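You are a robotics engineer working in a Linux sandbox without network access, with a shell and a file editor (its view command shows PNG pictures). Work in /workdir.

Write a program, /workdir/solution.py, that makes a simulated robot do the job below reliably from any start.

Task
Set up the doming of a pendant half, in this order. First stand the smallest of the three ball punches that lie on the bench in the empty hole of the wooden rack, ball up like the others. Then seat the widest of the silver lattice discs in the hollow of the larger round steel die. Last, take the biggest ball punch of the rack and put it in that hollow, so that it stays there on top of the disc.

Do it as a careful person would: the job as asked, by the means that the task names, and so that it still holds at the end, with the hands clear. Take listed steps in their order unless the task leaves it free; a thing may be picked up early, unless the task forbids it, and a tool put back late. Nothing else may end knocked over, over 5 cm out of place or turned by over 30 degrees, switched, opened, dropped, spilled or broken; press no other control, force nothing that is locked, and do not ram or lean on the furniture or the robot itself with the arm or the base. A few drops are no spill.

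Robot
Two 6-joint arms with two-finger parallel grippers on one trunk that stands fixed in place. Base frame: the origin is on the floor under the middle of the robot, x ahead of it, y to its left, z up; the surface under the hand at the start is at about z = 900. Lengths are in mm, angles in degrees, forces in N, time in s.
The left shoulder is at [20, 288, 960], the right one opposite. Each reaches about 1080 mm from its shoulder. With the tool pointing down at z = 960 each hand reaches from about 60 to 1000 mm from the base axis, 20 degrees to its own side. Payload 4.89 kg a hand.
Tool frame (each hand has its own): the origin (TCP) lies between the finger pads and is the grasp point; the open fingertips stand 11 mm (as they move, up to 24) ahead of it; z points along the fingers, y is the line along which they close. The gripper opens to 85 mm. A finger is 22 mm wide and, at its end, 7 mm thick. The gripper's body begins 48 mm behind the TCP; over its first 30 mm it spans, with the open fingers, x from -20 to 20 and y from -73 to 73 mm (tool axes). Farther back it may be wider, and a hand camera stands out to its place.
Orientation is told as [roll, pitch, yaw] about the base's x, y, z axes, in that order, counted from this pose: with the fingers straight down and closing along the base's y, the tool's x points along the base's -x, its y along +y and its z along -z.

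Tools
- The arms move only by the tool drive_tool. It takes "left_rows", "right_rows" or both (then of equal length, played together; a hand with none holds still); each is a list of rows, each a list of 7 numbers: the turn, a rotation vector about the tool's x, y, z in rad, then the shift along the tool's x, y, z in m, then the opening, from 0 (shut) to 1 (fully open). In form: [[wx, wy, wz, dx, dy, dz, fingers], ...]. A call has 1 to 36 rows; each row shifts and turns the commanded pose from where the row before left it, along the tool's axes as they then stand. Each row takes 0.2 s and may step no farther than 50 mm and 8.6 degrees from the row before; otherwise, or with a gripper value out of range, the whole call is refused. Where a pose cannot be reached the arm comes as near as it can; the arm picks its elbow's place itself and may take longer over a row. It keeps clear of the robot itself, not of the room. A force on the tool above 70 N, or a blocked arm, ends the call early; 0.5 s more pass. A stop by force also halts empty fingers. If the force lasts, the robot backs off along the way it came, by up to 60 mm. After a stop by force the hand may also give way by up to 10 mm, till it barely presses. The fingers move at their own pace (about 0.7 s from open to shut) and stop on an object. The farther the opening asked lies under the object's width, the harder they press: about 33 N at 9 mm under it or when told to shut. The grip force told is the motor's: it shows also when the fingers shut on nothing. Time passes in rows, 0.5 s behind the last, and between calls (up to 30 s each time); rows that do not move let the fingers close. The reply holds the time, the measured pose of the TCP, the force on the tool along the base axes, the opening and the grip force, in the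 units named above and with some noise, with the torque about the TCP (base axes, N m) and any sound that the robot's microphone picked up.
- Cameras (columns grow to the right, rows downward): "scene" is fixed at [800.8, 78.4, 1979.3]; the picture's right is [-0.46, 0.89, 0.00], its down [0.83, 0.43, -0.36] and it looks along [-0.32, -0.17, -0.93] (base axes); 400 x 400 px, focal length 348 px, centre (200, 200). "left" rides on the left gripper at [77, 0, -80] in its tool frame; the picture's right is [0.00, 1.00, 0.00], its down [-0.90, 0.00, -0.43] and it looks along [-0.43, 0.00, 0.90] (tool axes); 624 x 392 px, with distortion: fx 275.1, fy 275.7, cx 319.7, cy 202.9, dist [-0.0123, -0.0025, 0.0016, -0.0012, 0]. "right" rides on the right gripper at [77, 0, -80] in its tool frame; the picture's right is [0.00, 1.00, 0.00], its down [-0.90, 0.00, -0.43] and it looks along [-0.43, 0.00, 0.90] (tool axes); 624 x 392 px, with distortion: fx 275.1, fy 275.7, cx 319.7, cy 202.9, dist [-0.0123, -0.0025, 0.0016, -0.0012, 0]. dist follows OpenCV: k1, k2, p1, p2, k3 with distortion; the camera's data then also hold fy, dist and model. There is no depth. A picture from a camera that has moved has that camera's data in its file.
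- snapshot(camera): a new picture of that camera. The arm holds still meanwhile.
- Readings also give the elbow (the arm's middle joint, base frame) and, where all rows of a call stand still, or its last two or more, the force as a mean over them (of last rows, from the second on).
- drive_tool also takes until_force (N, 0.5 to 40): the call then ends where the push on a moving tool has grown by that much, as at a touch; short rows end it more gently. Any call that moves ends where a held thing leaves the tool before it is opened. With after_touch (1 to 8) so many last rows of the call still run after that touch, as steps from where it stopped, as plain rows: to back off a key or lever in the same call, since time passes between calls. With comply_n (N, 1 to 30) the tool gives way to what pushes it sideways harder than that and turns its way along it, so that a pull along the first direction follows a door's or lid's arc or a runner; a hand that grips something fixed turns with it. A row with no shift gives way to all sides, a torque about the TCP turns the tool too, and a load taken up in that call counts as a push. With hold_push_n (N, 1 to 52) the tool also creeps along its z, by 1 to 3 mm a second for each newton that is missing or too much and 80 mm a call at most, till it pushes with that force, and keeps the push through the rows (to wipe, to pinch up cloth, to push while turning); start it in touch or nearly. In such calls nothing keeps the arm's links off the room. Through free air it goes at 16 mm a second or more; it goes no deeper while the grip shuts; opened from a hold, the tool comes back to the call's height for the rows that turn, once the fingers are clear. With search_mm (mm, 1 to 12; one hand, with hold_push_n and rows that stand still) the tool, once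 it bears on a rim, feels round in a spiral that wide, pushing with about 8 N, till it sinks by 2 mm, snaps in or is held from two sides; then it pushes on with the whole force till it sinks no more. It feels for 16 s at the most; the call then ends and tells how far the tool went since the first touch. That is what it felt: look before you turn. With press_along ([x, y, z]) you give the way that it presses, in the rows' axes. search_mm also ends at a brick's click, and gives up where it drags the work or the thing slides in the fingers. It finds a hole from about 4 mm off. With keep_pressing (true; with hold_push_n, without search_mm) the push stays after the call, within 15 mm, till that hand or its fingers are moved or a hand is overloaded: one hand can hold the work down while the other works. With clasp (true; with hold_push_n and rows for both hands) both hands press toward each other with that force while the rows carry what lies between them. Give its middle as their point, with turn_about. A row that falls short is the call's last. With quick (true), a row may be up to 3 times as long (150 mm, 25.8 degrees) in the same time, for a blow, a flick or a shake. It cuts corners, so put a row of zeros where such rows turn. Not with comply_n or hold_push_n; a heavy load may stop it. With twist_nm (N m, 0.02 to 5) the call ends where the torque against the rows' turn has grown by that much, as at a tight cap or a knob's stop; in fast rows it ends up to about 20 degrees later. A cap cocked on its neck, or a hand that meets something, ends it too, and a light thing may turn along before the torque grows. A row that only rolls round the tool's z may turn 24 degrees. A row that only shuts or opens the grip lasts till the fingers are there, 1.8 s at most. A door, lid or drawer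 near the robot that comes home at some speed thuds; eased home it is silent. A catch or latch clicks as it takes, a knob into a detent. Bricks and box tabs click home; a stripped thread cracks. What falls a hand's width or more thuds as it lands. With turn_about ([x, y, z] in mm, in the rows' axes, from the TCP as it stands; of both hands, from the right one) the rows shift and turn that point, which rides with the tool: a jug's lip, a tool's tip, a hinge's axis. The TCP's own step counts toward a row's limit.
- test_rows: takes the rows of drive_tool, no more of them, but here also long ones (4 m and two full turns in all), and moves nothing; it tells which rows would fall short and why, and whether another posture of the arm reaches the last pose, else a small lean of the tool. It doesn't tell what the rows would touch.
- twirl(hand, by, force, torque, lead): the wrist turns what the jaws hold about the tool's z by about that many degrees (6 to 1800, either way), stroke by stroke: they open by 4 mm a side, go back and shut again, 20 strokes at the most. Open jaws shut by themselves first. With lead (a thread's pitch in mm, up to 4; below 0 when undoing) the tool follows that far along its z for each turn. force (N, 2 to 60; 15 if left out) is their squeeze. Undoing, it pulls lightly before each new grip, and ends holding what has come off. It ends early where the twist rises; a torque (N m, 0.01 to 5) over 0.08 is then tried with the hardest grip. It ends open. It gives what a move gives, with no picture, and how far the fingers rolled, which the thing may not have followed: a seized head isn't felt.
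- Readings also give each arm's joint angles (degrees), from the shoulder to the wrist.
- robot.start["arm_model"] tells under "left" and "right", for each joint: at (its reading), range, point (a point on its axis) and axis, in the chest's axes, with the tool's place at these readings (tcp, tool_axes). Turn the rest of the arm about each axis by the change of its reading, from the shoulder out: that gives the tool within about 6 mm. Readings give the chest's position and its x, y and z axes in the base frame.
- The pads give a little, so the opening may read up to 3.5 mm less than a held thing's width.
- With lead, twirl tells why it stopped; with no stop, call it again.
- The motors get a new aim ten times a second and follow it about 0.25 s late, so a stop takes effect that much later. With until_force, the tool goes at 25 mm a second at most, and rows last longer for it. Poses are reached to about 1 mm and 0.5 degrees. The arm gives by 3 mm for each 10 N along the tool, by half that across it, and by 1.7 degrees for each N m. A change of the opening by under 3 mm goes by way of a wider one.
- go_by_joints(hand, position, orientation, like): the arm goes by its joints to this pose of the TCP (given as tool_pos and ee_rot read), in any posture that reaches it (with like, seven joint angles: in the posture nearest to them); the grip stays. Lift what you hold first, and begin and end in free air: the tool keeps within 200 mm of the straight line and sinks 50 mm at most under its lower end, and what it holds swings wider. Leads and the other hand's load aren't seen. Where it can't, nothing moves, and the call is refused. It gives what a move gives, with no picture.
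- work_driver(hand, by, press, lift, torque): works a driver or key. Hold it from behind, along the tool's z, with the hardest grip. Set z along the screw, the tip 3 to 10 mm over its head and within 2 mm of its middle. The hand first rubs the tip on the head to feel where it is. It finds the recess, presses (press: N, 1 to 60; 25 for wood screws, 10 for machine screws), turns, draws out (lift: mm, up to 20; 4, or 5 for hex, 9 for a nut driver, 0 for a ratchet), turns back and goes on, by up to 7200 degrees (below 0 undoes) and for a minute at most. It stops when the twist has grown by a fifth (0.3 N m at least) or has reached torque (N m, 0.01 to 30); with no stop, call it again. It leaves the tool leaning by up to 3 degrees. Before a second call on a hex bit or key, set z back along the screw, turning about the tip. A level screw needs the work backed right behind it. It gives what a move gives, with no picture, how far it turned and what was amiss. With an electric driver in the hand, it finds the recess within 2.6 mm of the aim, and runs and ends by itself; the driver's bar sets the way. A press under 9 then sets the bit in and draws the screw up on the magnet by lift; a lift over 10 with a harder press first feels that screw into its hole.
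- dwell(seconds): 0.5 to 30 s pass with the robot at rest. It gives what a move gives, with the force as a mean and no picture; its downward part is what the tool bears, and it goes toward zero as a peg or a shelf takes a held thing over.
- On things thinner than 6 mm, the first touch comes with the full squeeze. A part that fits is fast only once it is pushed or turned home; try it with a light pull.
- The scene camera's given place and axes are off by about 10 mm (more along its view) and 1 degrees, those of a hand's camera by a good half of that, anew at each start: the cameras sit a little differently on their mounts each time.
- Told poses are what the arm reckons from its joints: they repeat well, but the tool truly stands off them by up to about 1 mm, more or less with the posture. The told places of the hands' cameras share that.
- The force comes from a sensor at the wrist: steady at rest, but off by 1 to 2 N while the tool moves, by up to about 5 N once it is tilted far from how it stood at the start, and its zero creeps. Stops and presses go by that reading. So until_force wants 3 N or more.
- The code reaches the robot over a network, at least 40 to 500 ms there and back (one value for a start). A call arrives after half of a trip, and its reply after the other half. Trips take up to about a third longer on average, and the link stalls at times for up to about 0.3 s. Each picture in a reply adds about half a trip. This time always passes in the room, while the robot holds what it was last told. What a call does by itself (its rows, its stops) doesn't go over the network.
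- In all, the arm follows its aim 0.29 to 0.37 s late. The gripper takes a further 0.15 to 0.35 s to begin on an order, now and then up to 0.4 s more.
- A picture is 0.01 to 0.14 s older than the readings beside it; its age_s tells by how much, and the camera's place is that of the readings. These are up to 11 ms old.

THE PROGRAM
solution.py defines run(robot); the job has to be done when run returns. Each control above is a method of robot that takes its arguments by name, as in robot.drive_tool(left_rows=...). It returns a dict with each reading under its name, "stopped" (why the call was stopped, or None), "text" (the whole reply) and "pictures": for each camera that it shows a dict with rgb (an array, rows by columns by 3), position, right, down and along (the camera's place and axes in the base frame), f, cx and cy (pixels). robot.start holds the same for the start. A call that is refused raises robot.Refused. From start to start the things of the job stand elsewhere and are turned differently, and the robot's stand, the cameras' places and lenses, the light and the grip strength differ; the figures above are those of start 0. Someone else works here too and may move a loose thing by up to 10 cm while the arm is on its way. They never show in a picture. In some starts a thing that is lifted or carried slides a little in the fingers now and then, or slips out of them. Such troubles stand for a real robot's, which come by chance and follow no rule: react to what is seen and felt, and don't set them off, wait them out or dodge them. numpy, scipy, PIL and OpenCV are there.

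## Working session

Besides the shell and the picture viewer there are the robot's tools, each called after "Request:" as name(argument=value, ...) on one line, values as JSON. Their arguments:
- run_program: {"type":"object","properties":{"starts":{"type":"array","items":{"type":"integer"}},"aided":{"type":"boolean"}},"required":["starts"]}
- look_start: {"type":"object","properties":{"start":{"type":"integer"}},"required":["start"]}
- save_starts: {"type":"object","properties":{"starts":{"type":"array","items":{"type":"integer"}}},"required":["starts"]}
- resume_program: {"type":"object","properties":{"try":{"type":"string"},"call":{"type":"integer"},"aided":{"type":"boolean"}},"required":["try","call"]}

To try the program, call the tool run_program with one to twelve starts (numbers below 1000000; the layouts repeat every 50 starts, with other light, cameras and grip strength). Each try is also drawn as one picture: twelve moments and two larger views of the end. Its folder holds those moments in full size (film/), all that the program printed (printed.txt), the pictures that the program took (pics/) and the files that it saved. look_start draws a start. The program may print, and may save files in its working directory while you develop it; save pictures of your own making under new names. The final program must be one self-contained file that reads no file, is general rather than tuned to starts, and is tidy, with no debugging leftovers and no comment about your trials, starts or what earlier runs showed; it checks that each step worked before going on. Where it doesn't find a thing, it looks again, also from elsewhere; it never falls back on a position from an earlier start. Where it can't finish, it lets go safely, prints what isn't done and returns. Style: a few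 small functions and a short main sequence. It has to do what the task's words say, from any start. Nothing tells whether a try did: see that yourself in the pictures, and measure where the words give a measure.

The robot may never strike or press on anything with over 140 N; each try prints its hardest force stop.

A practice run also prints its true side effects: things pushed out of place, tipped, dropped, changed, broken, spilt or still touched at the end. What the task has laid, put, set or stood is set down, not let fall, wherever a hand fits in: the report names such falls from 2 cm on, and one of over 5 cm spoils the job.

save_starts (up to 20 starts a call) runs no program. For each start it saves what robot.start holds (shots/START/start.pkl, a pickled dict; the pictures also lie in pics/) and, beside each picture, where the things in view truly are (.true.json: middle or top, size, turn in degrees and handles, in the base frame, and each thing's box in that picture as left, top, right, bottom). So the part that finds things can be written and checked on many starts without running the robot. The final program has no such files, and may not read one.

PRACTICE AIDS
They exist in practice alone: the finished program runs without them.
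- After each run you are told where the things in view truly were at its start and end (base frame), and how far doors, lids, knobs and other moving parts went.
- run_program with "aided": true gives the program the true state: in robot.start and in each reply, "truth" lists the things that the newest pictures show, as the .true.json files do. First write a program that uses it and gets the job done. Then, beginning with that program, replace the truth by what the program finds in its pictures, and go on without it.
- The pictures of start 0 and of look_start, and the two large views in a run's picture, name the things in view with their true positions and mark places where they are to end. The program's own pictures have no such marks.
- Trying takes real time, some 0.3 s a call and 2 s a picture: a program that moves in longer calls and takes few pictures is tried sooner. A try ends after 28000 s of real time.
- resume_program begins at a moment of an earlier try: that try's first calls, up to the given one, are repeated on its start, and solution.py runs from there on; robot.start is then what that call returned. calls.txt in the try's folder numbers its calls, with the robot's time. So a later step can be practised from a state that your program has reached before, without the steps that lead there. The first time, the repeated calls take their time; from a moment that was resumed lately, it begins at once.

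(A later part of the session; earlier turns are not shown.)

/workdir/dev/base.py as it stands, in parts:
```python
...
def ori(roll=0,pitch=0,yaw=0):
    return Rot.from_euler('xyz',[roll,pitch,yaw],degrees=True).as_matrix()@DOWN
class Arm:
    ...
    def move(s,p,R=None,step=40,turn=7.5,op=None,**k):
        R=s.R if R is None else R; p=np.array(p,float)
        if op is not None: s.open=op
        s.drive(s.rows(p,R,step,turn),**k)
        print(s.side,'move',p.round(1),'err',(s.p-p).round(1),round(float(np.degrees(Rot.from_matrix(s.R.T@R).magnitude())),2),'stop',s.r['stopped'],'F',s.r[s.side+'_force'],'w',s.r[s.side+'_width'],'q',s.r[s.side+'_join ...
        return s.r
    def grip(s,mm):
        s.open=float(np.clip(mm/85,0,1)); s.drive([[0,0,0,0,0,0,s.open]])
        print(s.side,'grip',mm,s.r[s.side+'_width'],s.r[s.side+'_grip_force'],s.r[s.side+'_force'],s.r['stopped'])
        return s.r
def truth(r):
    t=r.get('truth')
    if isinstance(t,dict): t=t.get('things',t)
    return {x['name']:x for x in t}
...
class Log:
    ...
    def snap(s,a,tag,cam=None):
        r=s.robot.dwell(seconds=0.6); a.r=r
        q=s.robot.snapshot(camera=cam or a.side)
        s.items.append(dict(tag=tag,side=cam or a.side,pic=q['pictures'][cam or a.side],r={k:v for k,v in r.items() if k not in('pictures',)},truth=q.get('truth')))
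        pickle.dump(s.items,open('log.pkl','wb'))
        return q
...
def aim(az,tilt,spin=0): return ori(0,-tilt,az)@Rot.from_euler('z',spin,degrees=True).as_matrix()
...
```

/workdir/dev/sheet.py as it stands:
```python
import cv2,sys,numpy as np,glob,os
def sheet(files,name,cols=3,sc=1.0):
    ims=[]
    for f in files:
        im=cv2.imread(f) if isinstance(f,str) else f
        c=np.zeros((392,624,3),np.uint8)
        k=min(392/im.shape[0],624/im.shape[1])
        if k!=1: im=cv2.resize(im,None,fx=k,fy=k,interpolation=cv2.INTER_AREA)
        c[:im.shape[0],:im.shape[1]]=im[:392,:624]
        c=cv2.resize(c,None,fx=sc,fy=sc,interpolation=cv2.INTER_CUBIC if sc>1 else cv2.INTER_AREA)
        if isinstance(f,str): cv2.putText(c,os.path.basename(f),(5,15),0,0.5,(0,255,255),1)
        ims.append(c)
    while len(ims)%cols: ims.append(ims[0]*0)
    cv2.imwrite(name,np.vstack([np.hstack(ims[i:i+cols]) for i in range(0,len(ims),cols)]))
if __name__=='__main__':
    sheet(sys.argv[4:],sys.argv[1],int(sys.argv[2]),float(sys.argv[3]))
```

Request:
run_program(starts=[11], aided=true)

```text
start 11: the program ran to its end; ended at 321 s after 217 calls; force stops 0; side effects: none; picture: runs/007_start11/film.png
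truly, at the start (base frame, mm): small ball punch middle [430.0, 100.0, 910.0], turned -90.0 degrees; second rack hole top [560.0, 268.0, 908.0], turned -90.0 degrees; part-formed pendant half middle [612.0, -133.0, 902.0], turned 130.0 degrees; large doming die hollow top [652.0, -361.0, 943.0], turned 149.0 degrees; medium ball punch middle [560.0, 216.0, 955.0], turned -90.0 degrees; large doming die middle [652.0, -361.0, 937.0], turned 149.0 degrees; smaller ball punch middle [560.0, 320.0, 952.0], turned -90.0 degrees; slim ball punch middle [560.0, 372.0, 951.0], turned -90.0 degrees; punch rack middle [560.0, 320.0, 920.0], turned -90.0 degrees; smallest ball punch middle [560.0, 424.0, 950.0], turned -90.0 degrees; medium doming die middle [560.0, 20.0, 926.0], turned -90.0 degrees; rawhide mallet middle [715.0, 330.0, 914.0], turned -82.0 degrees; binding wire spool middle [560.0, -475.0, 925.0], turned -90.0 degrees; chain-nose pliers handle middle [736.0, -195.0, 904.0], turned to 0.0 degrees (shut 0.0, open 28.0); blued steel bar middle [736.0, -142.0, 907.0], turned 89.0 degrees; chain-nose pliers middle [764.0, -196.0, 905.0], turned -76.0 degrees
truly, at the end (base frame, mm): small ball punch middle [430.0, 100.0, 910.0], turned -90.0 degrees; second rack hole top [560.0, 268.0, 908.0], turned -90.0 degrees; part-formed pendant half middle [611.0, -133.0, 902.0], turned 130.0 degrees; medium ball punch middle [560.0, 216.0, 955.0], turned -90.0 degrees; large doming die middle [652.0, -361.0, 937.0], turned 149.0 degrees; finished pendant half middle [782.0, -319.0, 904.0], turned -80.0 degrees; large ball punch middle [889.0, -317.0, 916.0], turned -41.0 degrees; chain-nose pliers handle middle [736.0, -195.0, 904.0], turned to 0.0 degrees (shut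 0.0, open 28.0); chain-nose pliers middle [764.0, -196.0, 905.0], turned -76.0 degrees; blued steel bar middle [736.0, -142.0, 907.0], turned 89.0 degrees; swage block middle [782.0, -121.0, 926.0], turned 173.0 degrees; bench hammer middle [959.0, -83.0, 910.0], turned -90.0 degrees; largest ball punch middle [873.0, -119.0, 925.0], turned -27.0 degrees; round mandrel middle [868.0, -419.0, 738.0], turned -45.0 degrees; hand file middle [630.0, -575.0, 911.0], turned -86.0 degrees; smaller ball punch middle [560.0, 320.0, 952.0], turned -90.0 degrees
truly, parts that move: chain-nose pliers handle turns from 0 (shut) to 28 (open) degrees: 0 at the start, 0 to 0 on the way, 0 at the end; sweeps drawer slides from 0 (shut) to 260 (open) mm: 0 at the start, 0 to 0 on the way, 0 at the end
ight move [ 782. -319.  928.] err [ 0.2 -0.1  0. ] 0.0 stop None F [0.4, -0.3, 0.5] w 49.7 q [-2.6, 35.8, 0.0, 74.2, 110.1, 90.0, 27.2] t 265.8 []
right move [ 782.2 -319.1  918. ] err [0.1 0.3 3.3] 0.0 stop stopped in row 16 (right hand): the force on the tool changed by as much as was asked; the commanded pose now lies on the row's line, as far along as the tool got F [0.2, -0.4, 1.2] w 50.0 q [-2.6, 36.2, 0.0, 74.8, 110.9, 90.0, 27.2] t 269.6 []
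   touched [ 782.3 -318.8  921.3] [0.5, -0.3, 0.6] 50.0
right move [ 782.3 -318.8  922.8] err [ 0.1 -0.2 -0.5] 0.0 stop None F [0.4, -0.2, 0.2] w 49.7 q [-2.6, 36.1, 0.0, 74.7, 110.8, 90.0, 27.2] t 271.8 []
right grip 44 43.5 0.1 [0.5, -0.3, 0.3] None
WIDTH fin -30 44 43.5
right grip 39 40.0 1.9 [0.7, -0.7, 2.0] None
WIDTH fin -30 39 40.0
right grip 36 37.3 2.2 [0.0, -0.8, 3.0] None
WIDTH fin -30 36 37.3
right grip 30 32.7 5.2 [-0.1, -1.0, 7.5] stopped in row 1 (right hand): the held thing left the tool; the commanded pose is now the measured one
WIDTH fin -30 30 32.7
right grip 50 50.5 0.1 [0.7, 0.0, 0.0] None
right move [ 782.8 -319.5  956.6] err [-0.7  0.5 -4.5] 0.1 stop None F [0.4, -0.4, -0.1] w 50.5 q [-2.7, 34.7, 0.0, 72.4, 107.2, 89.9, 27.1] t 289.6 []
right move [ 782. -319.  960.] err [-0.2  0.2  0.6] 0.25 stop None F [0.1, -0.1, -0.4] w 50.5 q [-2.7, 34.3, 0.0, 71.7, 106.1, 89.9, 57.5] t 291.4 []
right move [ 782. -319.  928.] err [ 0.3  0.3 -0.2] 0.0 stop None F [0.5, 0.0, 0.3] w 50.5 q [-2.7, 35.8, 0.0, 74.3, 110.1, 89.9, 57.5] t 293.9 []
right move [ 782.3 -318.7  917.8] err [ 0.  -0.4  3.5] 0.0 stop stopped in row 15 (right hand): the force on the tool changed by as much as was asked; the commanded pose now lies on the row's line, as far along as the tool got F [0.1, 0.0, 1.0] w 50.5 q [-2.6, 36.2, 0.0, 74.8, 110.9, 89.9, 57.5] t 297.6 []
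   touched [ 782.3 -319.1  921.3] [0.3, -0.3, 0.8] 50.5
right move [ 782.3 -319.1  922.8] err [ 0.   0.1 -0.8] 0.0 stop None F [0.1, -0.5, 0.3] w 50.5 q [-2.7, 36.1, 0.0, 74.7, 110.8, 89.9, 57.5] t 299.9 []
right grip 44 44.3 0.0 [0.5, -0.7, 0.7] None
WIDTH fin -60 44 44.3
right grip 39 40.0 0.7 [0.3, -0.3, 1.1] None
WIDTH fin -60 39 40.0
right grip 36 36.5 0.3 [0.5, -0.2, 4.2] None
WIDTH fin -60 36 36.5
right grip 30 31.6 2.5 [-0.5, -0.5, 7.2] None
WIDTH fin -60 30 31.6
right grip 50 50.5 0.0 [0.7, -0.6, 0.0] None
right move [ 782.7 -319.1  956.6] err [-0.2  0.  -4.3] 0.0 stop None F [0.4, 0.3, 0.1] w 50.5 q [-2.7, 34.6, 0.0, 72.5, 107.4, 90.0, 57.5] t 320.6 []
```

```bash
cd /workdir; grep -E "EXPECT|touched|right grip" runs/007_start11/printed.txt | cut -c1-110; python3 - <<'E'
import pickle,sys,numpy as np,cv2
sys.path.insert(0,'dev')
from sheet import sheet
L=pickle.load(open('runs/007_start11/log.pkl','rb'))
sheet([x['pic']['rgb'][...,::-1].copy() for x in L if 'held' in x['tag']],'pics/a.png',3,1)
E
```

```text
EXPECT 85 0 911.0559697400942
   touched [ 419.9 -249.7  911.1] [0.4, -0.2, 0.5] 85.3
EXPECT 60 0 919.1320878911554
   touched [ 419.5 -249.5  919. ] [0.1, 0.1, 0.4] 60.5
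EXPECT 41 0 922.6463734075053
   touched [ 419.9 -249.6  922.6] [0.2, -0.2, 0.6] 41.3
EXPECT 15 0 924.6149936531556
   touched [ 419.4 -250.1  924.6] [0.1, 0.2, 0.3] 15.1
EXPECT 0 0 924.3847299369523
   touched [ 420.4 -249.7  924.1] [0.3, -0.2, 0.7] 0.0
EXPECT 41 -20 925.0428515551772
   touched [ 420.1 -250.3  924.8] [-0.6, -0.3, 0.6] 41.3
EXPECT 15 -40 925.9268428119607
   touched [ 419.8 -250.1  925.7] [-0.9, -0.4, -0.1] 15.1
EXPECT 41 20 925.0428515551772
   touched [ 420.2 -250.2  925.3] [0.9, -0.2, 1.3] 41.3
   touched [ 611.6 -133.   921.4] [0.1, 0.2, 0.7] 50.5
right grip 44 44.3 0.1 [0.3, -0.3, 0.2] None
right grip 39 40.8 2.4 [0.3, 0.1, 1.1] None
right grip 36 40.8 9.3 [0.3, -0.3, 0.4] None
right grip 30 40.8 19.1 [0.2, -0.1, 0.0] None
right grip 50 49.7 0.0 [0.3, -0.2, 0.0] None
   touched [ 612.2 -132.8  921.5] [0.4, 0.2, 0.3] 50.0
right grip 44 44.0 0.0 [0.1, 0.0, 0.1] None
right grip 39 40.8 3.2 [0.4, 0.1, 1.0] None
right grip 36 40.8 9.0 [0.0, 0.1, 0.0] None
right grip 30 40.8 18.8 [0.0, 0.1, -0.3] None
right grip 50 50.8 0.1 [0.1, -0.1, -0.2] None
   touched [ 611.6 -132.9  921.1] [0.2, -0.4, 0.2] 50.8
right grip 44 43.5 0.1 [0.6, -0.2, 0.3] None
right grip 39 40.5 2.6 [0.1, 0.1, 1.8] None
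right grip 36 40.0 7.1 [0.4, -0.4, 0.5] None
right grip 30 40.0 19.0 [0.0, -0.1, 0.4] None
right grip 50 50.5 0.0 [0.5, -0.3, 0.5] None
   touched [ 565.3 -690.3  921.3] [0.2, -0.1, 0.6] 50.5
right grip 44 44.3 0.0 [0.2, -0.4, -0.2] None
right grip 39 39.7 0.6 [0.1, 0.0, 2.8] None
right grip 36 36.7 0.5 [-0.1, 0.3, 3.9] None
right grip 30 30.8 1.4 [1.5, 1.8, 5.0] None
right grip 50 50.5 0.1 [0.0, 0.0, 0.0] None
   touched [ 565.6 -689.9  922.3] [-0.2, -0.2, 1.2] 50.5
right grip 44 44.3 0.0 [0.2, -0.8, 0.6] None
right grip 39 40.0 1.0 [-0.5, -0.8, 1.9] None
right grip 36 36.7 1.0 [-0.1, 0.6, 2.0] None
right grip 30 30.5 0.8 [0.7, 0.5, 4.1] None
right grip 50 50.5 0.0 [0.6, 0.1, -0.2] None
   touched [ 565.3 -690.2  921.1] [-0.1, -0.2, 0.8] 50.5
right grip 44 44.3 0.0 [-0.2, 0.0, -0.1] None
right grip 39 40.0 1.7 [0.0, -0.1, 2.5] None
right grip 36 36.7 0.2 [0.2, 0.0, 4.1] None
right grip 30 31.3 1.8 [1.6, -1.0, 5.0] None
right grip 50 50.0 0.0 [0.1, -0.6, -0.1] None
   touched [ 781.7 -318.6  921.5] [0.4, -0.1, 0.6] 50.0
right grip 44 44.0 0.0 [0.5, -0.2, 0.2] None
right grip 39 39.7 0.2 [0.2, -0.2, 0.6] None
right grip 36 39.2 5.7 [0.1, 0.2, 0.7] None
right grip 30 28.9 1.1 [0.9, -0.3, 1.4] stopped in row 1 (right hand): the held thing left the tool; the comma
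right grip 50 49.7 0.1 [0.2, -0.2, 0.3] None
   touched [ 782.3 -318.8  921.3] [0.5, -0.3, 0.6] 50.0
right grip 44 43.5 0.1 [0.5, -0.3, 0.3] None
right grip 39 40.0 1.9 [0.7, -0.7, 2.0] None
right grip 36 37.3 2.2 [0.0, -0.8, 3.0] None
right grip 30 32.7 5.2 [-0.1, -1.0, 7.5] stopped in row 1 (right hand): the held thing left the tool; the comm
right grip 50 50.5 0.1 [0.7, 0.0, 0.0] None
   touched [ 782.3 -319.1  921.3] [0.3, -0.3, 0.8] 50.5
right grip 44 44.3 0.0 [0.5, -0.7, 0.7] None
right grip 39 40.0 0.7 [0.3, -0.3, 1.1] None
right grip 36 36.5 0.3 [0.5, -0.2, 4.2] None
right grip 30 31.6 2.5 [-0.5, -0.5, 7.2] None
right grip 50 50.5 0.0 [0.7, -0.6, 0.0] None
```

View /workdir/pics/a.png

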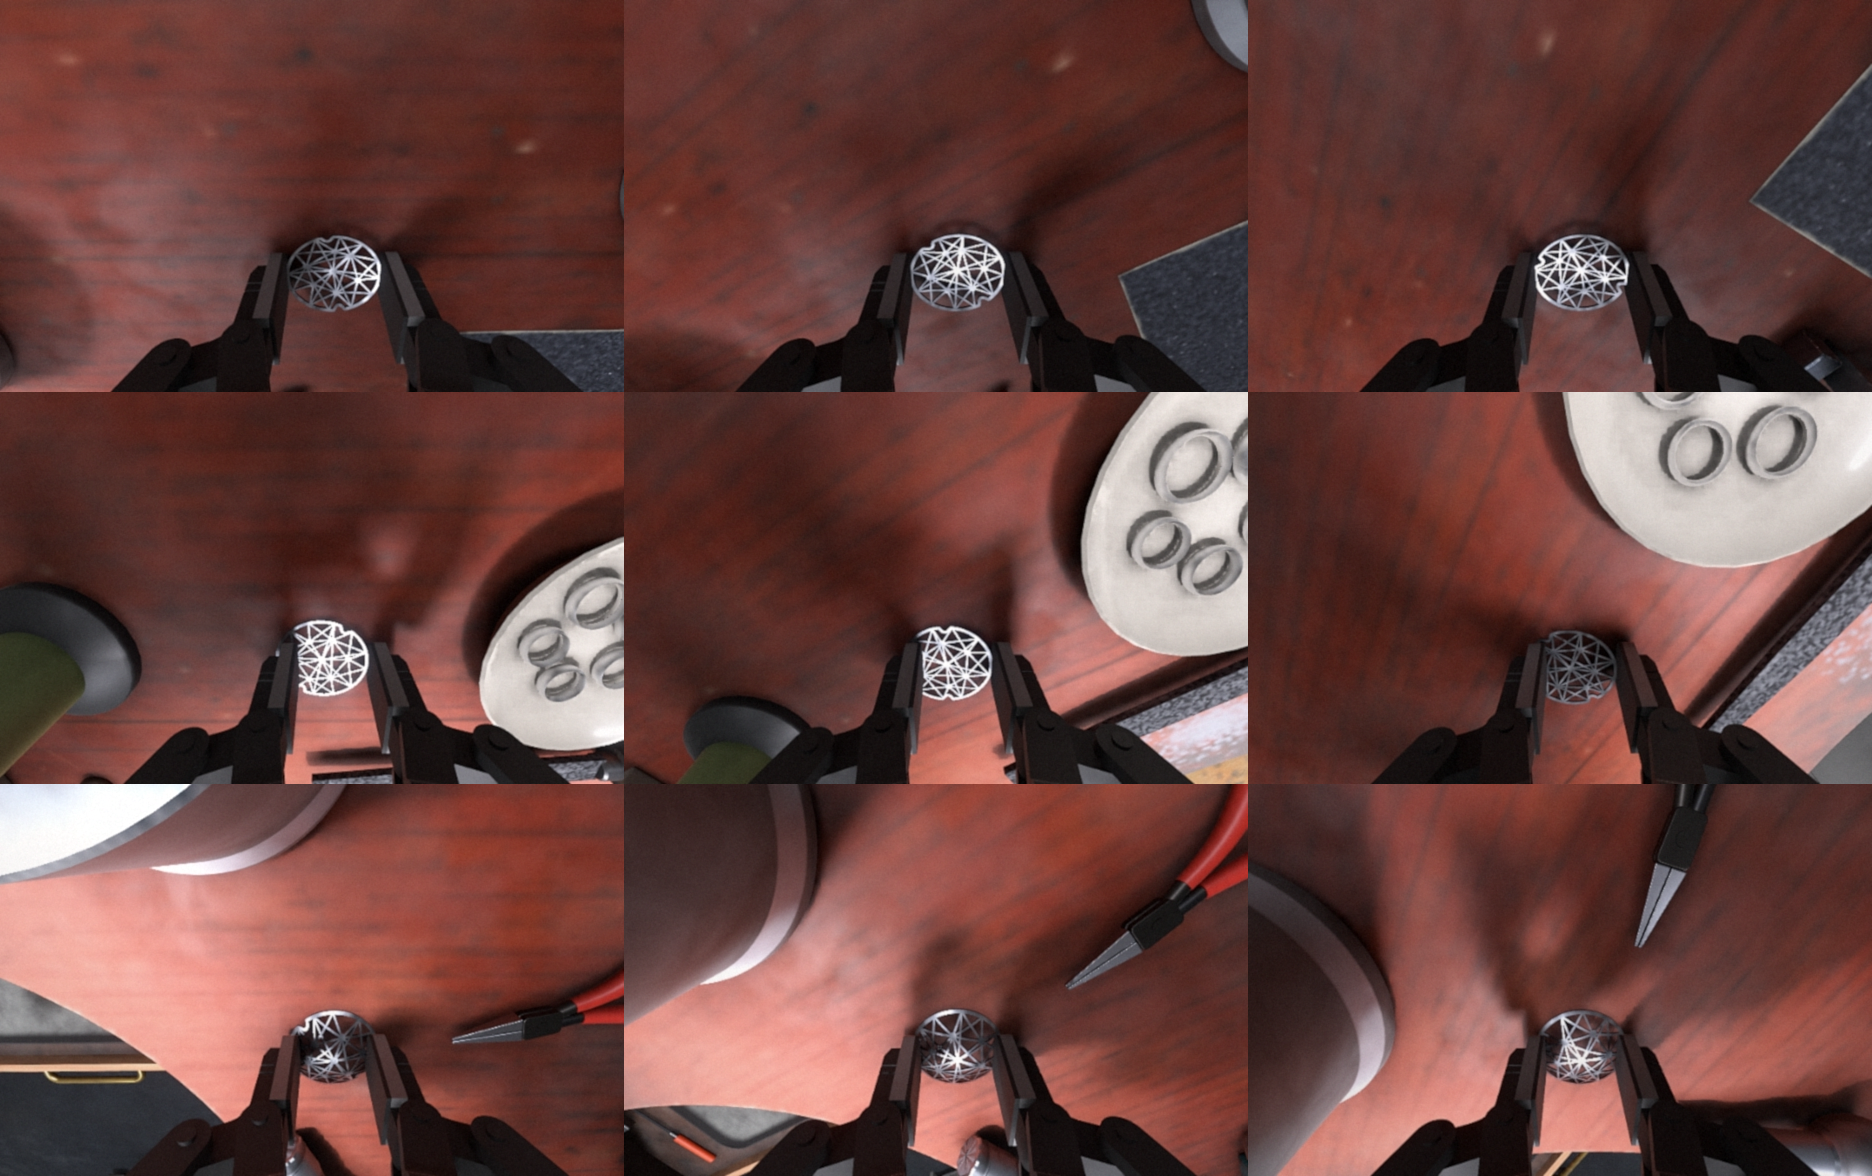

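```bash
cd /workdir; python3 - <<'E'
from PIL import ImageFont
f=ImageFont.load_default()
b=f.getlength('goal of medium ball punch: 850.0, -250.0, 945.0')
print(b)
for n in ['part-formed pendant half','finished pendant half','pendant blank']:
    print(n,f.getlength(f'goal of {n}: 850.0, -250.0, 943.0')-b)
print('seen: total',(1308-108)/5,'extra',(1308-1190)/5)
E
cat >> dev/base.py <<'E'
UP=np.array([0,0,1.])
def tipf(w): return 11+np.sqrt(57.15**2-(w/2-5.5)**2)-43.5
def hv(az): return np.array([np.cos(np.radians(az)),np.sin(np.radians(az)),0])
def show(r,*names):
    T=truth(r)
    for n in names:
        if n in T: print('   TRUTH',n,T[n]['centre'],T[n]['yaw'],T[n]['tilt'],T[n]['foot_top_z'])
def corner_pose(R,P,w,gap):
    # TCP such that the middle of the fingers' end is over P and the lowest corner is gap above the bench
    end=np.array([P[0],P[1],900+gap+11*abs(R[2,0])])
    return end-tipf(w)*R[:,2]
E
cat dev/base.py > solution.py; cat >> solution.py <<'E'
def run(robot):
    L,a=Arm(robot,'left'),Arm(robot,'right')
    g=Log(robot); T=truth(robot.start)
    c=np.array(T['small ball punch']['centre']); hole=np.array(T['second rack hole']['top'])+[0,0,32]
    # step 1
    yaw=-90; tl=np.radians(3.9); t=hv(yaw)*np.cos(tl)-UP*np.sin(tl)   # toward the tail
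    ball=c-32.5*t; ball[2]=912.5; tail=ball+77.5*t
    R=aim(yaw,36,180)
    P=ball+30*t
    p=corner_pose(R,P+2*hv(yaw),15,1.0)
    a.move(c+[0,-250,120],aim(90,45,0))
    L.move(p+[0,0,120],R,op=34/85); L.move(p+[0,0,10]); g.snap(L,'pre'); L.move(p,step=2,until_force=4)
    L.grip(0); g.snap(L,'grasp'); g.snap(L,'grasp side','right')
    tl_tool=L.R.T@(tail-L.p); t_tool=L.R.T@t; print('in tool',tl_tool,t_tool)
    L.move(L.p+[0,0,100],step=20)
    al=np.degrees(np.arctan2(t_tool[0],t_tool[2])); print('alpha',al)
    R=aim(0,abs(al)); print(R@t_tool)
    L.move(hole+[-100,-40,80]-R@tl_tool,R)
    L.move(hole+[0,0,70]-R@tl_tool,R)
    L.move(hole+[0,0,5]-R@tl_tool,R,step=15); L.move(hole+[0,0,5]-R@tl_tool,R)
    a.move(hole+[-110,-150,90],aim(55,45,0))
    show(g.snap(L,'above'),'small ball punch'); g.snap(L,'above side','right')
    L.move(hole+[0,0,-6]-R@tl_tool,R,step=0.8,until_force=4); show(g.snap(L,'touch'),'small ball punch','punch rack')
    r=robot.drive_tool(left_rows=[[0,0,0,0,0,0,0]]*10,hold_push_n=8,search_mm=4,press_along=list(map(float,t_tool))); L.r=r
    print(r['text'])
    show(g.snap(L,'in'),'small ball punch','punch rack'); g.snap(L,'in side','right')
    print('depth',hole-(L.p+L.R@tl_tool))
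    L.move(L.p+[0,0,-(L.p+L.R@tl_tool)[2]+905],step=1.5,until_force=5); print('depth',hole-(L.p+L.R@tl_tool))
    L.grip(30); L.move(L.p-60*L.R[:,2],step=15); show(g.snap(L,'done'),'small ball punch','punch rack')
    L.move([450,250,1150],ori())
    # step 2
    D=np.array(truth(g.snap(a,'scene','scene'))['part-formed pendant half']['centre']); die=np.array(T['large doming die']['centre'])+[0,0,37]
    a.move([480,-100,1150],ori())
    R=aim(0,15)
    a.move(D+[0,0,100],R,op=56/85); D=np.array(truth(g.snap(a,'disc'))['part-formed pendant half']['centre'])
    p=corner_pose(R,D+[5,0,0],41,0.8)
    a.move(p+[0,0,10]); a.move(p,step=2,until_force=4); a.grip(33); g.snap(a,'disc held')
    d_tool=a.R.T@(D-a.p); print(d_tool)
    a.move(a.p+[0,0,110],step=20); a.move(die+[0,0,25]-R@d_tool); a.move(die+[0,0,5]-R@d_tool,step=10); show(g.snap(a,'disc over'),'part-formed pendant half')
    a.move(die+[0,0,-30]-R@d_tool,step=0.8,until_force=3); show(g.snap(a,'disc low'),'part-formed pendant half')
    a.move(a.p+[0,0,1.5]); a.grip(44); show(g.snap(a,'disc out'),'part-formed pendant half'); a.move(a.p+[0,0,50],step=10); show(g.snap(a,'disc done'),'part-formed pendant half')
    a.move([450,-250,1150],ori(),op=1)
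    # step 3
    B=np.array(T['medium ball punch']['centre'])+[0,0,31]
    R=aim(180,50,180); off=tipf(32)-12
    p=B-off*R[:,2]
    L.move(p+[0,0,100],R,op=50/85); L.move(p-40*R[:,2]); g.snap(L,'ball pre'); L.move(p,step=5,until_force=5); L.grip(0); g.snap(L,'ball held')
    b_tool=L.R.T@(B-L.p)
    L.move(L.p+[0,0,50],step=5,until_force=10); show(g.snap(L,'ball up'),'medium ball punch','punch rack')
    Q=c+[-20,-50,0]
    L.move(np.array([Q[0],Q[1],B[2]+50])-R@b_tool)
    a.move(Q+[0,-220,110],aim(90,45,0))
    R=aim(0,34); L.move(np.array([Q[0],Q[1],B[2]])-R@b_tool,R,turn=4); show(g.snap(L,'level'),'medium ball punch'); g.snap(L,'level side','right')
    L.move(np.array([Q[0],Q[1],925])-R@b_tool,R,step=10,until_force=4); L.move(np.array([Q[0],Q[1],912])-R@b_tool,R,step=1,until_force=4); show(g.snap(L,'laid'),'medium ball punch'); g.snap(L,'laid side','right')
    L.grip(50); L.move(L.p+[0,0,60],step=15); show(g.snap(L,'let go'),'medium ball punch'); L.move([450,300,1150],ori())
    robot.dwell(seconds=5)
    a.move(Q+[0,0,150],ori(),op=36/85); r=g.snap(a,'lying'); show(r,'medium ball punch')
    m=truth(r)['medium ball punch']; yaw=0; tl=np.radians(m['tilt']-90); t=hv(yaw)*np.cos(tl)-UP*np.sin(tl)
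    ball=np.array(m['centre'])-31*t; ball[2]=916
    R=aim(yaw,0); p=corner_pose(R,ball+55*t,16,2)
    a.move(p+[0,0,30],R); a.move(p,step=3,until_force=4); a.grip(0); g.snap(a,'big held')
    b_tool=a.R.T@(ball-a.p); t_tool=a.R.T@t; print(b_tool,t_tool)
    a.move(a.p+[0,0,120],step=20)
    R=aim(0,45)
    a.move(die+[0,0,50]-R@b_tool,R,turn=4); a.move(die+[0,0,5]-R@b_tool,R,step=10); show(g.snap(a,'big over'),'medium ball punch')
    a.move(die+[0,0,-20]-R@b_tool,R,step=0.8,until_force=3); show(g.snap(a,'big down'),'medium ball punch','part-formed pendant half')
    bb=a.p+a.R@b_tool; print('ball at',bb-die)
    R=aim(0,38); a.move(bb-R@b_tool,R,turn=0.5,until_force=3); show(g.snap(a,'big lean'),'medium ball punch','part-formed pendant half')
    a.grip(36); a.move(a.p-50*a.R[:,2],step=10); show(g.snap(a,'big done'),'medium ball punch','part-formed pendant half')
    a.move(die+[-20,0,100],ori(),op=1); robot.dwell(seconds=5); show(g.snap(a,'end'),'medium ball punch','part-formed pendant half')
E
```

```text
217.0
part-formed pendant half 23.0
finished pendant half 8.0
pendant blank -24.0
seen: total 240.0 extra 23.6
```

Request:
run_program(starts=[0], aided=true)

```text
start 0: the program ran to its end; ended at 213 s after 119 calls; force stops 0; side effects: none; picture: runs/008_start0/film.png
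truly, at the start (base frame, mm): small ball punch middle [430.0, 100.0, 910.0], turned -90.0 degrees; second rack hole top [560.0, 268.0, 908.0], turned -90.0 degrees; part-formed pendant half middle [490.0, -232.0, 902.0], turned 83.0 degrees; large doming die hollow top [850.0, -250.0, 943.0], turned -90.0 degrees; medium ball punch middle [560.0, 216.0, 955.0], turned -90.0 degrees; large doming die middle [850.0, -250.0, 937.0], turned -90.0 degrees; smaller ball punch middle [560.0, 320.0, 952.0], turned -90.0 degrees; medium doming die middle [560.0, 20.0, 926.0], turned -90.0 degrees; slim ball punch middle [560.0, 372.0, 951.0], turned -90.0 degrees; punch rack middle [560.0, 320.0, 920.0], turned -90.0 degrees; binding wire spool middle [560.0, -475.0, 925.0], turned -90.0 degrees; smallest ball punch middle [560.0, 424.0, 950.0], turned -90.0 degrees; chain-nose pliers handle middle [736.0, -195.0, 904.0], turned to 0.0 degrees (shut 0.0, open 28.0); blued steel bar middle [736.0, -142.0, 907.0], turned 89.0 degrees; chain-nose pliers middle [764.0, -196.0, 905.0], turned -76.0 degrees; hand file middle [630.0, -575.0, 911.0], turned -86.0 degrees
truly, at the end (base frame, mm): small ball punch middle [561.0, 269.0, 953.0], turned -168.0 degrees; second rack hole top [561.0, 269.0, 908.0], turned -90.0 degrees; part-formed pendant half middle [851.0, -250.0, 949.0], turned 80.0 degrees; large doming die hollow top [850.0, -250.0, 943.0], turned -90.0 degrees; medium ball punch middle [878.0, -249.0, 981.0], turned -94.0 degrees; large doming die middle [850.0, -250.0, 937.0], turned -90.0 degrees; large ball punch middle [889.0, -317.0, 916.0], turned -41.0 degrees; finished pendant half middle [782.0, -319.0, 904.0], turned -80.0 degrees; chain-nose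 pliers middle [764.0, -196.0, 905.0], turned -76.0 degrees; chain-nose pliers handle middle [736.0, -195.0, 904.0], turned to 0.0 degrees (shut 0.0, open 28.0); swage block middle [782.0, -121.0, 926.0], turned 173.0 degrees; largest ball punch middle [873.0, -119.0, 925.0], turned -27.0 degrees; blued steel bar middle [736.0, -142.0, 907.0], turned 89.0 degrees; bench hammer middle [959.0, -83.0, 910.0], turned -90.0 degrees; smaller ball punch middle [561.0, 321.0, 952.0], turned -90.0 degrees; slim ball punch middle [562.0, 374.0, 951.0], turned -89.0 degrees
truly, parts that move: chain-nose pliers handle turns from 0 (shut) to 28 (open) degrees: 0 at the start, 0 to 0 on the way, 0 at the end; kitchen scale tare button slides from 0 (shut) to 2 (open) mm: -0 at the start, -0 to -0 on the way, -0 at the end
, 40.2] t 168.1 []
   TRUTH medium ball punch [446.0, 51.0, 913.0] -90.0 96 [890.0, 935.0]
right move [469.9  51.  956.6] err [-0.3 -0.1 -0.1] 0.37 stop None F [0.0, 0.0, 0.0] w 36.4 q [36.4, 20.9, 0.0, 93.0, 113.7, 89.6, 36.4] t 171.2 []
right move [469.9  51.  926.6] err [0.1 0.1 0.1] 0.1 stop None F [-0.6, 0.5, 0.4] w 36.4 q [36.5, 22.6, 0.0, 95.3, 117.9, 89.7, 36.4] t 174.1 []
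right grip 0 15.6 33.1 [-0.5, 0.2, 0.5] None
[54.79258576 -0.06132972 10.89115634] [-0.99487919 -0.00226487  0.10104583]
right move [ 470.    51.1 1046.7] err [-0.5  0.5 -0.2] 0.14 stop None F [-0.4, 0.0, -2.5] w 15.6 q [36.5, 17.1, 0.0, 84.3, 101.6, 89.8, 36.5] t 179.4 []
right move [ 881.  -249.9 1070.4] err [-1.3 -2.4 -0.7] 0.5 stop None F [-0.8, -1.9, 2.6] w 15.6 q [3.0, 31.8, 0.0, 80.6, 157.0, 92.3, 2.4] t 182.9 []
right move [ 881.  -249.9 1025.4] err [-0.1  1.4  0.2] 0.49 stop None F [-1.1, -1.6, 2.7] w 15.6 q [3.4, 34.7, 0.0, 83.5, 163.4, 92.7, 2.4] t 184.8 []
   TRUTH medium ball punch [875.0, -249.0, 999.0] -97.0 49 [954.0, 1044.0]
right move [ 881.  -249.9 1000.4] err [ 1.   0.9 11.3] 0.42 stop stopped in row 20 (right hand): the force on the tool changed by as much as was asked; the commanded pose now lies on the row's line, as far along as the tool got F [-0.9, -1.5, 4.9] w 15.6 q [3.2, 35.7, 0.0, 84.1, 165.0, 92.2, 2.0] t 191.1 []
   TRUTH medium ball punch [876.0, -249.0, 984.0] -96.0 49 [939.0, 1029.0]
   TRUTH part-formed pendant half [851.0, -250.0, 949.0] 80.0 1 [946.0, 951.0]
ball at [ 1.20185842  0.68563592 -8.90712556]
right move [ 887.7 -249.3 1007.4] err [-0.2  0.5 -0.1] 0.19 stop None F [-0.7, -1.1, 2.5] w 15.6 q [3.1, 36.5, 0.0, 78.4, 152.7, 91.9, 2.7] t 196.7 []
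   TRUTH medium ball punch [878.0, -249.0, 981.0] -96.0 56 [940.0, 1023.0]
   TRUTH part-formed pendant half [851.0, -250.0, 949.0] 80.0 1 [946.0, 951.0]
right grip 36 35.6 0.0 [-1.0, -1.5, 3.3] None
right move [ 856.8 -248.8 1046.8] err [ 0.5 -0.2 -0.9] 0.0 stop None F [-0.9, -1.6, 3.6] w 35.6 q [3.2, 30.6, 0.0, 82.0, 150.4, 92.0, 2.7] t 201.9 []
   TRUTH medium ball punch [878.0, -249.0, 981.0] -94.0 57 [940.0, 1021.0]
   TRUTH part-formed pendant half [851.0, -250.0, 949.0] 80.0 1 [946.0, 951.0]
right move [ 830. -250. 1074.] err [-0.3  0.  -0.2] 0.22 stop None F [-0.2, -0.1, -0.2] w 85.2 q [2.7, 42.7, 0.0, 40.9, 83.4, 90.1, 2.7] t 205.6 []
   TRUTH medium ball punch [878.0, -249.0, 981.0] -94.0 57 [940.0, 1021.0]
   TRUTH part-formed pendant half [851.0, -250.0, 949.0] 80.0 1 [946.0, 951.0]
```

```bash
cd /workdir; cut -c1-230 runs/008_start0/printed.txt | sed 's/; the commanded pose now.*got//' | head -120; cat > dev/logsheet.py <<'E'
import pickle,sys,numpy as np,cv2
sys.path.insert(0,'/workdir/dev')
from sheet import sheet
L=pickle.load(open(sys.argv[1]+'/log.pkl','rb'))
ims=[]
for x in L[int(sys.argv[3]):int(sys.argv[4])]:
    im=x['pic']['rgb'][...,::-1].copy(); cv2.putText(im,x['tag'],(5,20),0,0.7,(0,255,255),2); ims.append(im)
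sheet(ims,sys.argv[2],4,0.75)
E
python3 dev/logsheet.py runs/008_start0 pics/a.png 0 16; python3 dev/logsheet.py runs/008_start0 pics/b.png 16 32
```

```text
right move [ 430. -150. 1030.] err [ 0.1 -0.7  0. ] 0.23 stop None F [-1.1, -2.7, 0.1] w 85.2 q [-5.6, -13.2, 0.0, 127.7, 108.7, 45.3, -97.9] t 3.6 []
left move [ 430.   115.  1047.4] err [-0.6  0.2  0.7] 0.22 stop None F [1.1, 1.8, 2.6] w 34.5 q [4.3, -11.6, 0.0, 122.1, 113.3, 54.0, 95.1] t 7.1 []
left move [430.  115.  937.4] err [ 1.  -0.2  0.2] 0.14 stop None F [1.3, 2.1, 2.5] w 34.5 q [4.3, -1.7, 0.0, 132.7, 133.7, 53.9, 95.1] t 8.6 []
left move [430.  115.  927.4] err [0.4 0.5 0.3] 0.1 stop None F [0.8, 1.4, 2.7] w 34.5 q [4.2, -0.7, 0.0, 133.5, 135.7, 54.0, 95.1] t 12.1 []
left grip 0 14.0 32.8 [0.2, 2.1, 2.8] None
in tool [3.68773604e+01 1.81232345e-02 5.21039927e+01] [ 0.76604444 -0.00224375  0.64278369]
left move [ 430.2  115.6 1027.6] err [-1.1 -0.4 -0.3] 0.1 stop None F [0.8, 2.2, 1.1] w 14.0 q [4.3, -10.4, 0.0, 124.6, 117.2, 54.0, 95.3] t 19.0 []
alpha 50.00017188163603
[ 5.00918850e-17 -2.24374748e-03 -9.99997483e-01]
left move [ 443.8  228.  1081.7] err [-0.4 -0.1  0.2] 0.32 stop None F [3.2, -0.5, -1.2] w 14.0 q [15.3, -23.2, 0.0, 142.1, 168.2, 101.8, 9.9] t 23.3 []
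left move [ 543.8  268.  1071.7] err [0.5 0.  0.2] 0.28 stop None F [2.8, 0.0, -1.6] w 14.0 q [3.6, -10.3, 0.0, 135.8, 175.4, 93.0, 2.4] t 24.8 []
left move [ 543.8  268.  1006.7] err [0.2 0.1 0.3] 0.3 stop None F [2.9, 0.0, -0.9] w 14.0 q [3.3, -1.6, 0.0, 141.2, 189.5, 92.4, 1.8] t 26.6 []
left move [ 543.8  268.  1006.7] err [ 0.2  0.1 -0. ] 0.44 stop None F [3.0, -0.1, -1.1] w 14.0 q [3.0, -1.5, 0.0, 141.4, 190.0, 91.9, 2.0] t 27.8 []
right move [ 450.  118. 1030.] err [-0.7  0.7  0.7] 0.37 stop None F [-1.5, -3.3, 2.2] w 85.2 q [38.1, 12.8, 0.0, 115.4, 172.0, 78.2, -12.4] t 30.1 []
   TRUTH small ball punch [559.0, 268.0, 989.0] 179.0 180 [944.0, 1034.0]
left move [543.8 268.  995.7] err [0.8 0.1 1.3] 0.35 stop None F [3.0, -0.3, -1.9] w 14.0 q [3.6, 0.2, 0.0, 141.6, 191.6, 93.0, 2.4] t 37.0 []
   TRUTH small ball punch [561.0, 268.0, 980.0] 180.0 180 [934.0, 1025.0]
   TRUTH punch rack [560.0, 320.0, 920.0] -90.0 0 [900.0, 940.0]
time: 58.0
left_tool_pos: [545.3, 267.8, 969.6]
left_ee_rot: [-0.2, -50.2, 2.9]
left_force: [2.5, -2.8, 5.7]
left_mean force: [2.46, -0.28, 5.55]
left_wrist_torque: [-0.08, -0.01, 0.0]
left_width: 13.7
left_grip_force: 33.3
left_joint angles: [4.9, 6.0, 0.0, 142.7, 198.6, 95.8, 5.1]
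left_elbow: [103.1, 409.0, 1383.0]
right_tool_pos: [449.3, 118.5, 1030.6]
right_ee_rot: [-0.5, -45.2, 55.5]
right_force: [-1.8, -3.2, 2.0]
right_mean force: [-1.5, -3.09, 2.1]
right_wrist_torque: [0.19, -0.05, 0.04]
right_width: 85.2
right_grip_force: 0.1
right_joint angles: [38.1, 12.8, 0.0, 115.4, 172.3, 78.2, -12.4]
right_elbow: [130.0, -356.1, 1373.9]
left joints allow a turn about the tool's z of: [170.0, -170.0]
the left tool went since the first touch: [0.8, 0.1, -0.9]
chest position: [-0.2, 0.0, 960.0]
chest axes: [[1.0, 0.0, 0.0001], [0.0, 1.0, 0.0001], [-0.0001, -0.0001, 1.0]]
   TRUTH small ball punch [561.0, 269.0, 953.0] -168.0 180 [908.0, 999.0]
   TRUTH punch rack [561.0, 321.0, 920.0] -90.0 0 [900.0, 940.0]
depth [-1.70769571 -0.75826927 32.08450895]
left move [545.3 268.  966.7] err [-0.4  0.5  2.7] 1.0 stop stopped in row 2 (left hand): the force on the tool changed by as much as was asked F [3.5, -
depth [-1.64787781 -0.79750488 32.19696563]
left grip 30 30.0 0.0 [3.2, -0.8, -0.1] None
left move [ 499.1  267.  1008.2] err [ 0.7  0.8 -0.3] 0.0 stop None F [3.4, -0.6, -0.3] w 30.0 q [5.3, -7.6, 0.0, 146.1, 188.1, 95.4, 4.6] t 66.0 []
   TRUTH small ball punch [561.0, 269.0, 953.0] -168.0 180 [908.0, 998.0]
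   TRUTH punch rack [561.0, 321.0, 920.0] -90.0 0 [900.0, 940.0]
left move [ 450.  250. 1150.] err [-0.4  0.3  0.1] 0.32 stop None F [0.1, -0.2, -0.2] w 30.0 q [5.2, -12.1, 0.0, 99.6, 87.7, 90.0, 4.9] t 69.9 []
right move [ 480. -100. 1150.] err [ 0.2 -0.4  0.5] 0.41 stop None F [-0.1, 0.0, 0.3] w 85.2 q [22.4, 2.3, 0.0, 86.5, 89.1, 89.6, 22.2] t 74.5 []
right move [ 490. -232. 1002.] err [-0.6 -0.6  1. ] 0.31 stop None F [-0.4, -0.9, 1.8] w 56.4 q [8.3, -8.1, 0.0, 123.7, 130.3, 92.4, 7.9] t 76.4 []
right move [ 489.1 -232.   935.5] err [ 0.7 -0.6 -0.6] 0.0 stop None F [-0.2, -0.7, 1.8] w 56.0 q [8.2, -2.1, 0.0, 130.1, 142.8, 92.4, 7.8] t 79.3 []
right move [ 489.1 -232.   925.5] err [-0.2  0.2 -0.2] 0.0 stop None F [-0.4, -0.6, 1.3] w 56.0 q [8.3, -1.0, 0.0, 130.9, 144.7, 92.4, 8.0] t 81.2 []
right grip 33 40.4 19.5 [-0.5, -0.7, 1.4] None
[ 4.94242223 -0.08309136 22.6948355 ]
right move [ 488.9 -231.8 1035.2] err [ 0.  -0.2  0.4] 0.0 stop None F [-0.7, -0.8, 1.5] w 40.4 q [8.3, -10.2, 0.0, 120.3, 124.9, 92.4, 8.0] t 87.4 []
right move [ 848.9 -249.9 1022.2] err [-0.8 -0.1 -0.7] 0.0 stop None F [-0.9, -0.6, 1.4] w 40.4 q [2.9, 36.3, 0.0, 64.5, 115.7, 91.0, 2.7] t 90.3 []
right move [ 848.9 -249.9 1002.2] err [0.5 0.2 0.1] 0.0 stop None F [-0.5, -0.7, 1.4] w 40.4 q [2.9, 37.1, 0.0, 66.1, 118.1, 91.0, 2.7] t 91.6 []
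   TRUTH part-formed pendant half [850.0, -250.0, 979.0] 83.0 0 [977.0, 982.0]
right move [ 848.9 -249.9  967.2] err [ 0.6  0.1 22.9] 0.0 stop stopped in row 19 (right hand): the force on the tool changed by as much as was asked F [
   TRUTH part-formed pendant half [851.0, -250.0, 967.0] 83.0 0 [965.0, 969.0]
right move [ 849.5 -249.8  991.6] err [-0.1 -0.3 -0.1] 0.0 stop None F [-0.7, -1.2, 1.5] w 40.4 q [2.9, 37.5, 0.0, 67.0, 119.4, 91.0, 2.7] t 100.4 []
right grip 44 43.6 0.1 [-0.6, -0.3, 1.5] None
   TRUTH part-formed pendant half [851.0, -250.0, 949.0] 80.0 1 [946.0, 952.0]
right move [ 849.5 -250.1 1041.6] err [-0.1  0.   0.4] 0.0 stop None F [-0.4, -0.5, 1.3] w 43.6 q [2.9, 36.0, 0.0, 61.9, 112.9, 91.0, 2.7] t 105.7 []
   TRUTH part-formed pendant half [851.0, -250.0, 949.0] 80.0 1 [946.0, 952.0]
right move [ 450. -250. 1150.] err [0.1 0.7 0. ] 0.33 stop None F [-0.7, -0.1, 0.1] w 85.2 q [5.4, -11.9, 0.0, 99.6, 87.8, 90.1, 5.7] t 110.4 []
left move [ 568.9  216.  1093.5] err [-0.  -0.3 -0.3] 0.12 stop None F [1.4, 2.5, 0.4] w 50.1 q [5.7, 37.0, 0.0, 49.3, 36.3, 85.6, 3.6] t 112.8 []
left move [ 599.6  216.  1019.2] err [-0.1  0.2  0.3] 0.21 stop None F [1.8, 1.6, 0.2] w 50.1 q [5.4, 42.3, 0.0, 51.1, 43.2, 85.8, 3.5] t 114.3 []
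left move [568.9 216.  993.5] err [0.1 0.2 0.5] 0.0 stop None F [1.7, 2.2, 0.2] w 50.1 q [5.7, 38.0, 0.0, 62.1, 50.1, 85.6, 3.7] t 118.5 []
left grip 0 31.6 32.9 [1.6, 2.0, 0.8] None
left move [ 569.1  216.1 1044. ] err [0.  0.3 0. ] 0.07 stop None F [1.7, 1.9, -1.9] w 31.6 q [5.7, 37.1, 0.0, 56.3, 43.4, 85.6, 3.7] t 125.4 []
   TRUTH medium ball punch [563.0, 216.0, 1002.0] -89.0 179 [954.0, 1049.0]
   TRUTH punch rack [561.0, 321.0, 920.0] -90.0 0 [900.0, 940.0]
left move [ 419.1   50.1 1044. ] err [-0.1 -0.   0.2] 0.12 stop None F [2.1, 1.4, -1.8] w 31.6 q [22.5, 26.8, 0.0, 72.9, 51.8, 73.0, 14.9] t 129.1 []
right move [ 410. -170. 1020.] err [-0.1 -0.1  0.4] 0.15 stop None F [-1.3, -2.4, 0.1] w 85.2 q [-9.3, -17.1, 0.0, 131.0, 104.9, 45.7, -103.0] t 132.8 []
left move [403.   50.1 995.9] err [ 0.3 -0.2 -0.3] 0.35 stop None F [1.6, -0.1, -2.8] w 31.6 q [42.2, -0.3, 0.0, 126.7, 152.8, 111.8, 36.9] t 138.1 []
   TRUTH medium ball punch [445.0, 50.0, 982.0] -90.0 102 [956.0, 1008.0]
left move [403.   50.1 934.9] err [0.1 0.2 0.1] 0.19 stop None F [1.2, -0.4, -2.2] w 31.6 q [42.3, 6.8, 0.0, 131.1, 164.4, 112.2, 36.8] t 144.7 []
left move [403.   50.1 921.9] err [ 0.  -0.2  4. ] 0.3 stop stopped in row 13 (left hand): the force on the tool changed by as much as was asked F [1.7, 
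   TRUTH medium ball punch [446.0, 50.0, 915.0] -90.0 98 [892.0, 938.0]
left grip 50 50.4 0.1 [1.4, -0.3, -0.1] None
left move [403.2  49.8 985.8] err [0.1 0.1 0. ] 0.1 stop None F [1.4, -0.5, 0.1] w 50.4 q [42.4, 0.8, 0.0, 127.6, 155.1, 112.3, 37.4] t 154.6 []
   TRUTH medium ball punch [446.0, 51.0, 913.0] -90.0 96 [890.0, 935.0]
left move [ 450.  300. 1150.] err [ 1.4 -1.  -0.1] 0.36 stop None F [-0.3, -0.1, 0.0] w 50.4 q [-1.9, -14.3, 0.0, 101.4, 87.3, 89.9, -2.3] t 158.7 []
right move [ 410.   50. 1060.] err [-0.5 -0.2 -0.2] 0.22 stop None F [0.0, 0.1, 0.5] w 36.4 q [40.2, 11.6, 0.0, 89.3, 100.8, 90.2, 40.2] t 168.1 []
   TRUTH medium ball punch [446.0, 51.0, 913.0] -90.0 96 [890.0, 935.0]
right move [469.9  51.  956.6] err [-0.3 -0.1 -0.1] 0.37 stop None F [0.0, 0.0, 0.0] w 36.4 q [36.4, 20.9, 0.0, 93.0, 113.7, 89.6, 36.4] t 171.2 []
right move [469.9  51.  926.6] err [0.1 0.1 0.1] 0.1 stop None F [-0.6, 0.5, 0.4] w 36.4 q [36.5, 22.6, 0.0, 95.3, 117.9, 89.7, 36.4] t 174.1 []
right grip 0 15.6 33.1 [-0.5, 0.2, 0.5] None
[54.79258576 -0.06132972 10.89115634] [-0.99487919 -0.00226487  0.10104583]
right move [ 470.    51.1 1046.7] err [-0.5  0.5 -0.2] 0.14 stop None F [-0.4, 0.0, -2.5] w 15.6 q [36.5, 17.1, 0.0, 84.3, 101.6, 89.8, 36.5] t 179.4 []
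right move [ 881.  -249.9 1070.4] err [-1.3 -2.4 -0.7] 0.5 stop None F [-0.8, -1.9, 2.6] w 15.6 q [3.0, 31.8, 0.0, 80.6, 157.0, 92.3, 2.4] t 182.9 []
right move [ 881.  -249.9 1025.4] err [-0.1  1.4  0.2] 0.49 stop None F [-1.1, -1.6, 2.7] w 15.6 q [3.4, 34.7, 0.0, 83.5, 163.4, 92.7, 2.4] t 184.8 []
   TRUTH medium ball punch [875.0, -249.0, 999.0] -97.0 49 [954.0, 1044.0]
right move [ 881.  -249.9 1000.4] err [ 1.   0.9 11.3] 0.42 stop stopped in row 20 (right hand): the force on the tool changed by as much as was asked F 
   TRUTH medium ball punch [876.0, -249.0, 984.0] -96.0 49 [939.0, 1029.0]
   TRUTH part-formed pendant half [851.0, -250.0, 949.0] 80.0 1 [946.0, 951.0]
ball at [ 1.20185842  0.68563592 -8.90712556]
right move [ 887.7 -249.3 1007.4] err [-0.2  0.5 -0.1] 0.19 stop None F [-0.7, -1.1, 2.5] w 15.6 q [3.1, 36.5, 0.0, 78.4, 152.7, 91.9, 2.7] t 196.7 []
   TRUTH medium ball punch [878.0, -249.0, 981.0] -96.0 56 [940.0, 1023.0]
   TRUTH part-formed pendant half [851.0, -250.0, 949.0] 80.0 1 [946.0, 951.0]
right grip 36 35.6 0.0 [-1.0, -1.5, 3.3] None
right move [ 856.8 -248.8 1046.8] err [ 0.5 -0.2 -0.9] 0.0 stop None F [-0.9, -1.6, 3.6] w 35.6 q [3.2, 30.6, 0.0, 82.0, 150.4, 92.0, 2.7] t 201.9 []
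   TRUTH medium ball punch [878.0, -249.0, 981.0] -94.0 57 [940.0, 1021.0]
   TRUTH part-formed pendant half [851.0, -250.0, 949.0] 80.0 1 [946.0, 951.0]
right move [ 830. -250. 1074.] err [-0.3  0.  -0.2] 0.22 stop None F [-0.2, -0.1, -0.2] w 85.2 q [2.7, 42.7, 0.0, 40.9, 83.4, 90.1, 2.7] t 205.6 []
   TRUTH medium ball punch [878.0, -249.0, 981.0] -94.0 57 [940.0, 1021.0]
   TRUTH part-formed pendant half [851.0, -250.0, 949.0] 80.0 1 [946.0, 951.0]
```

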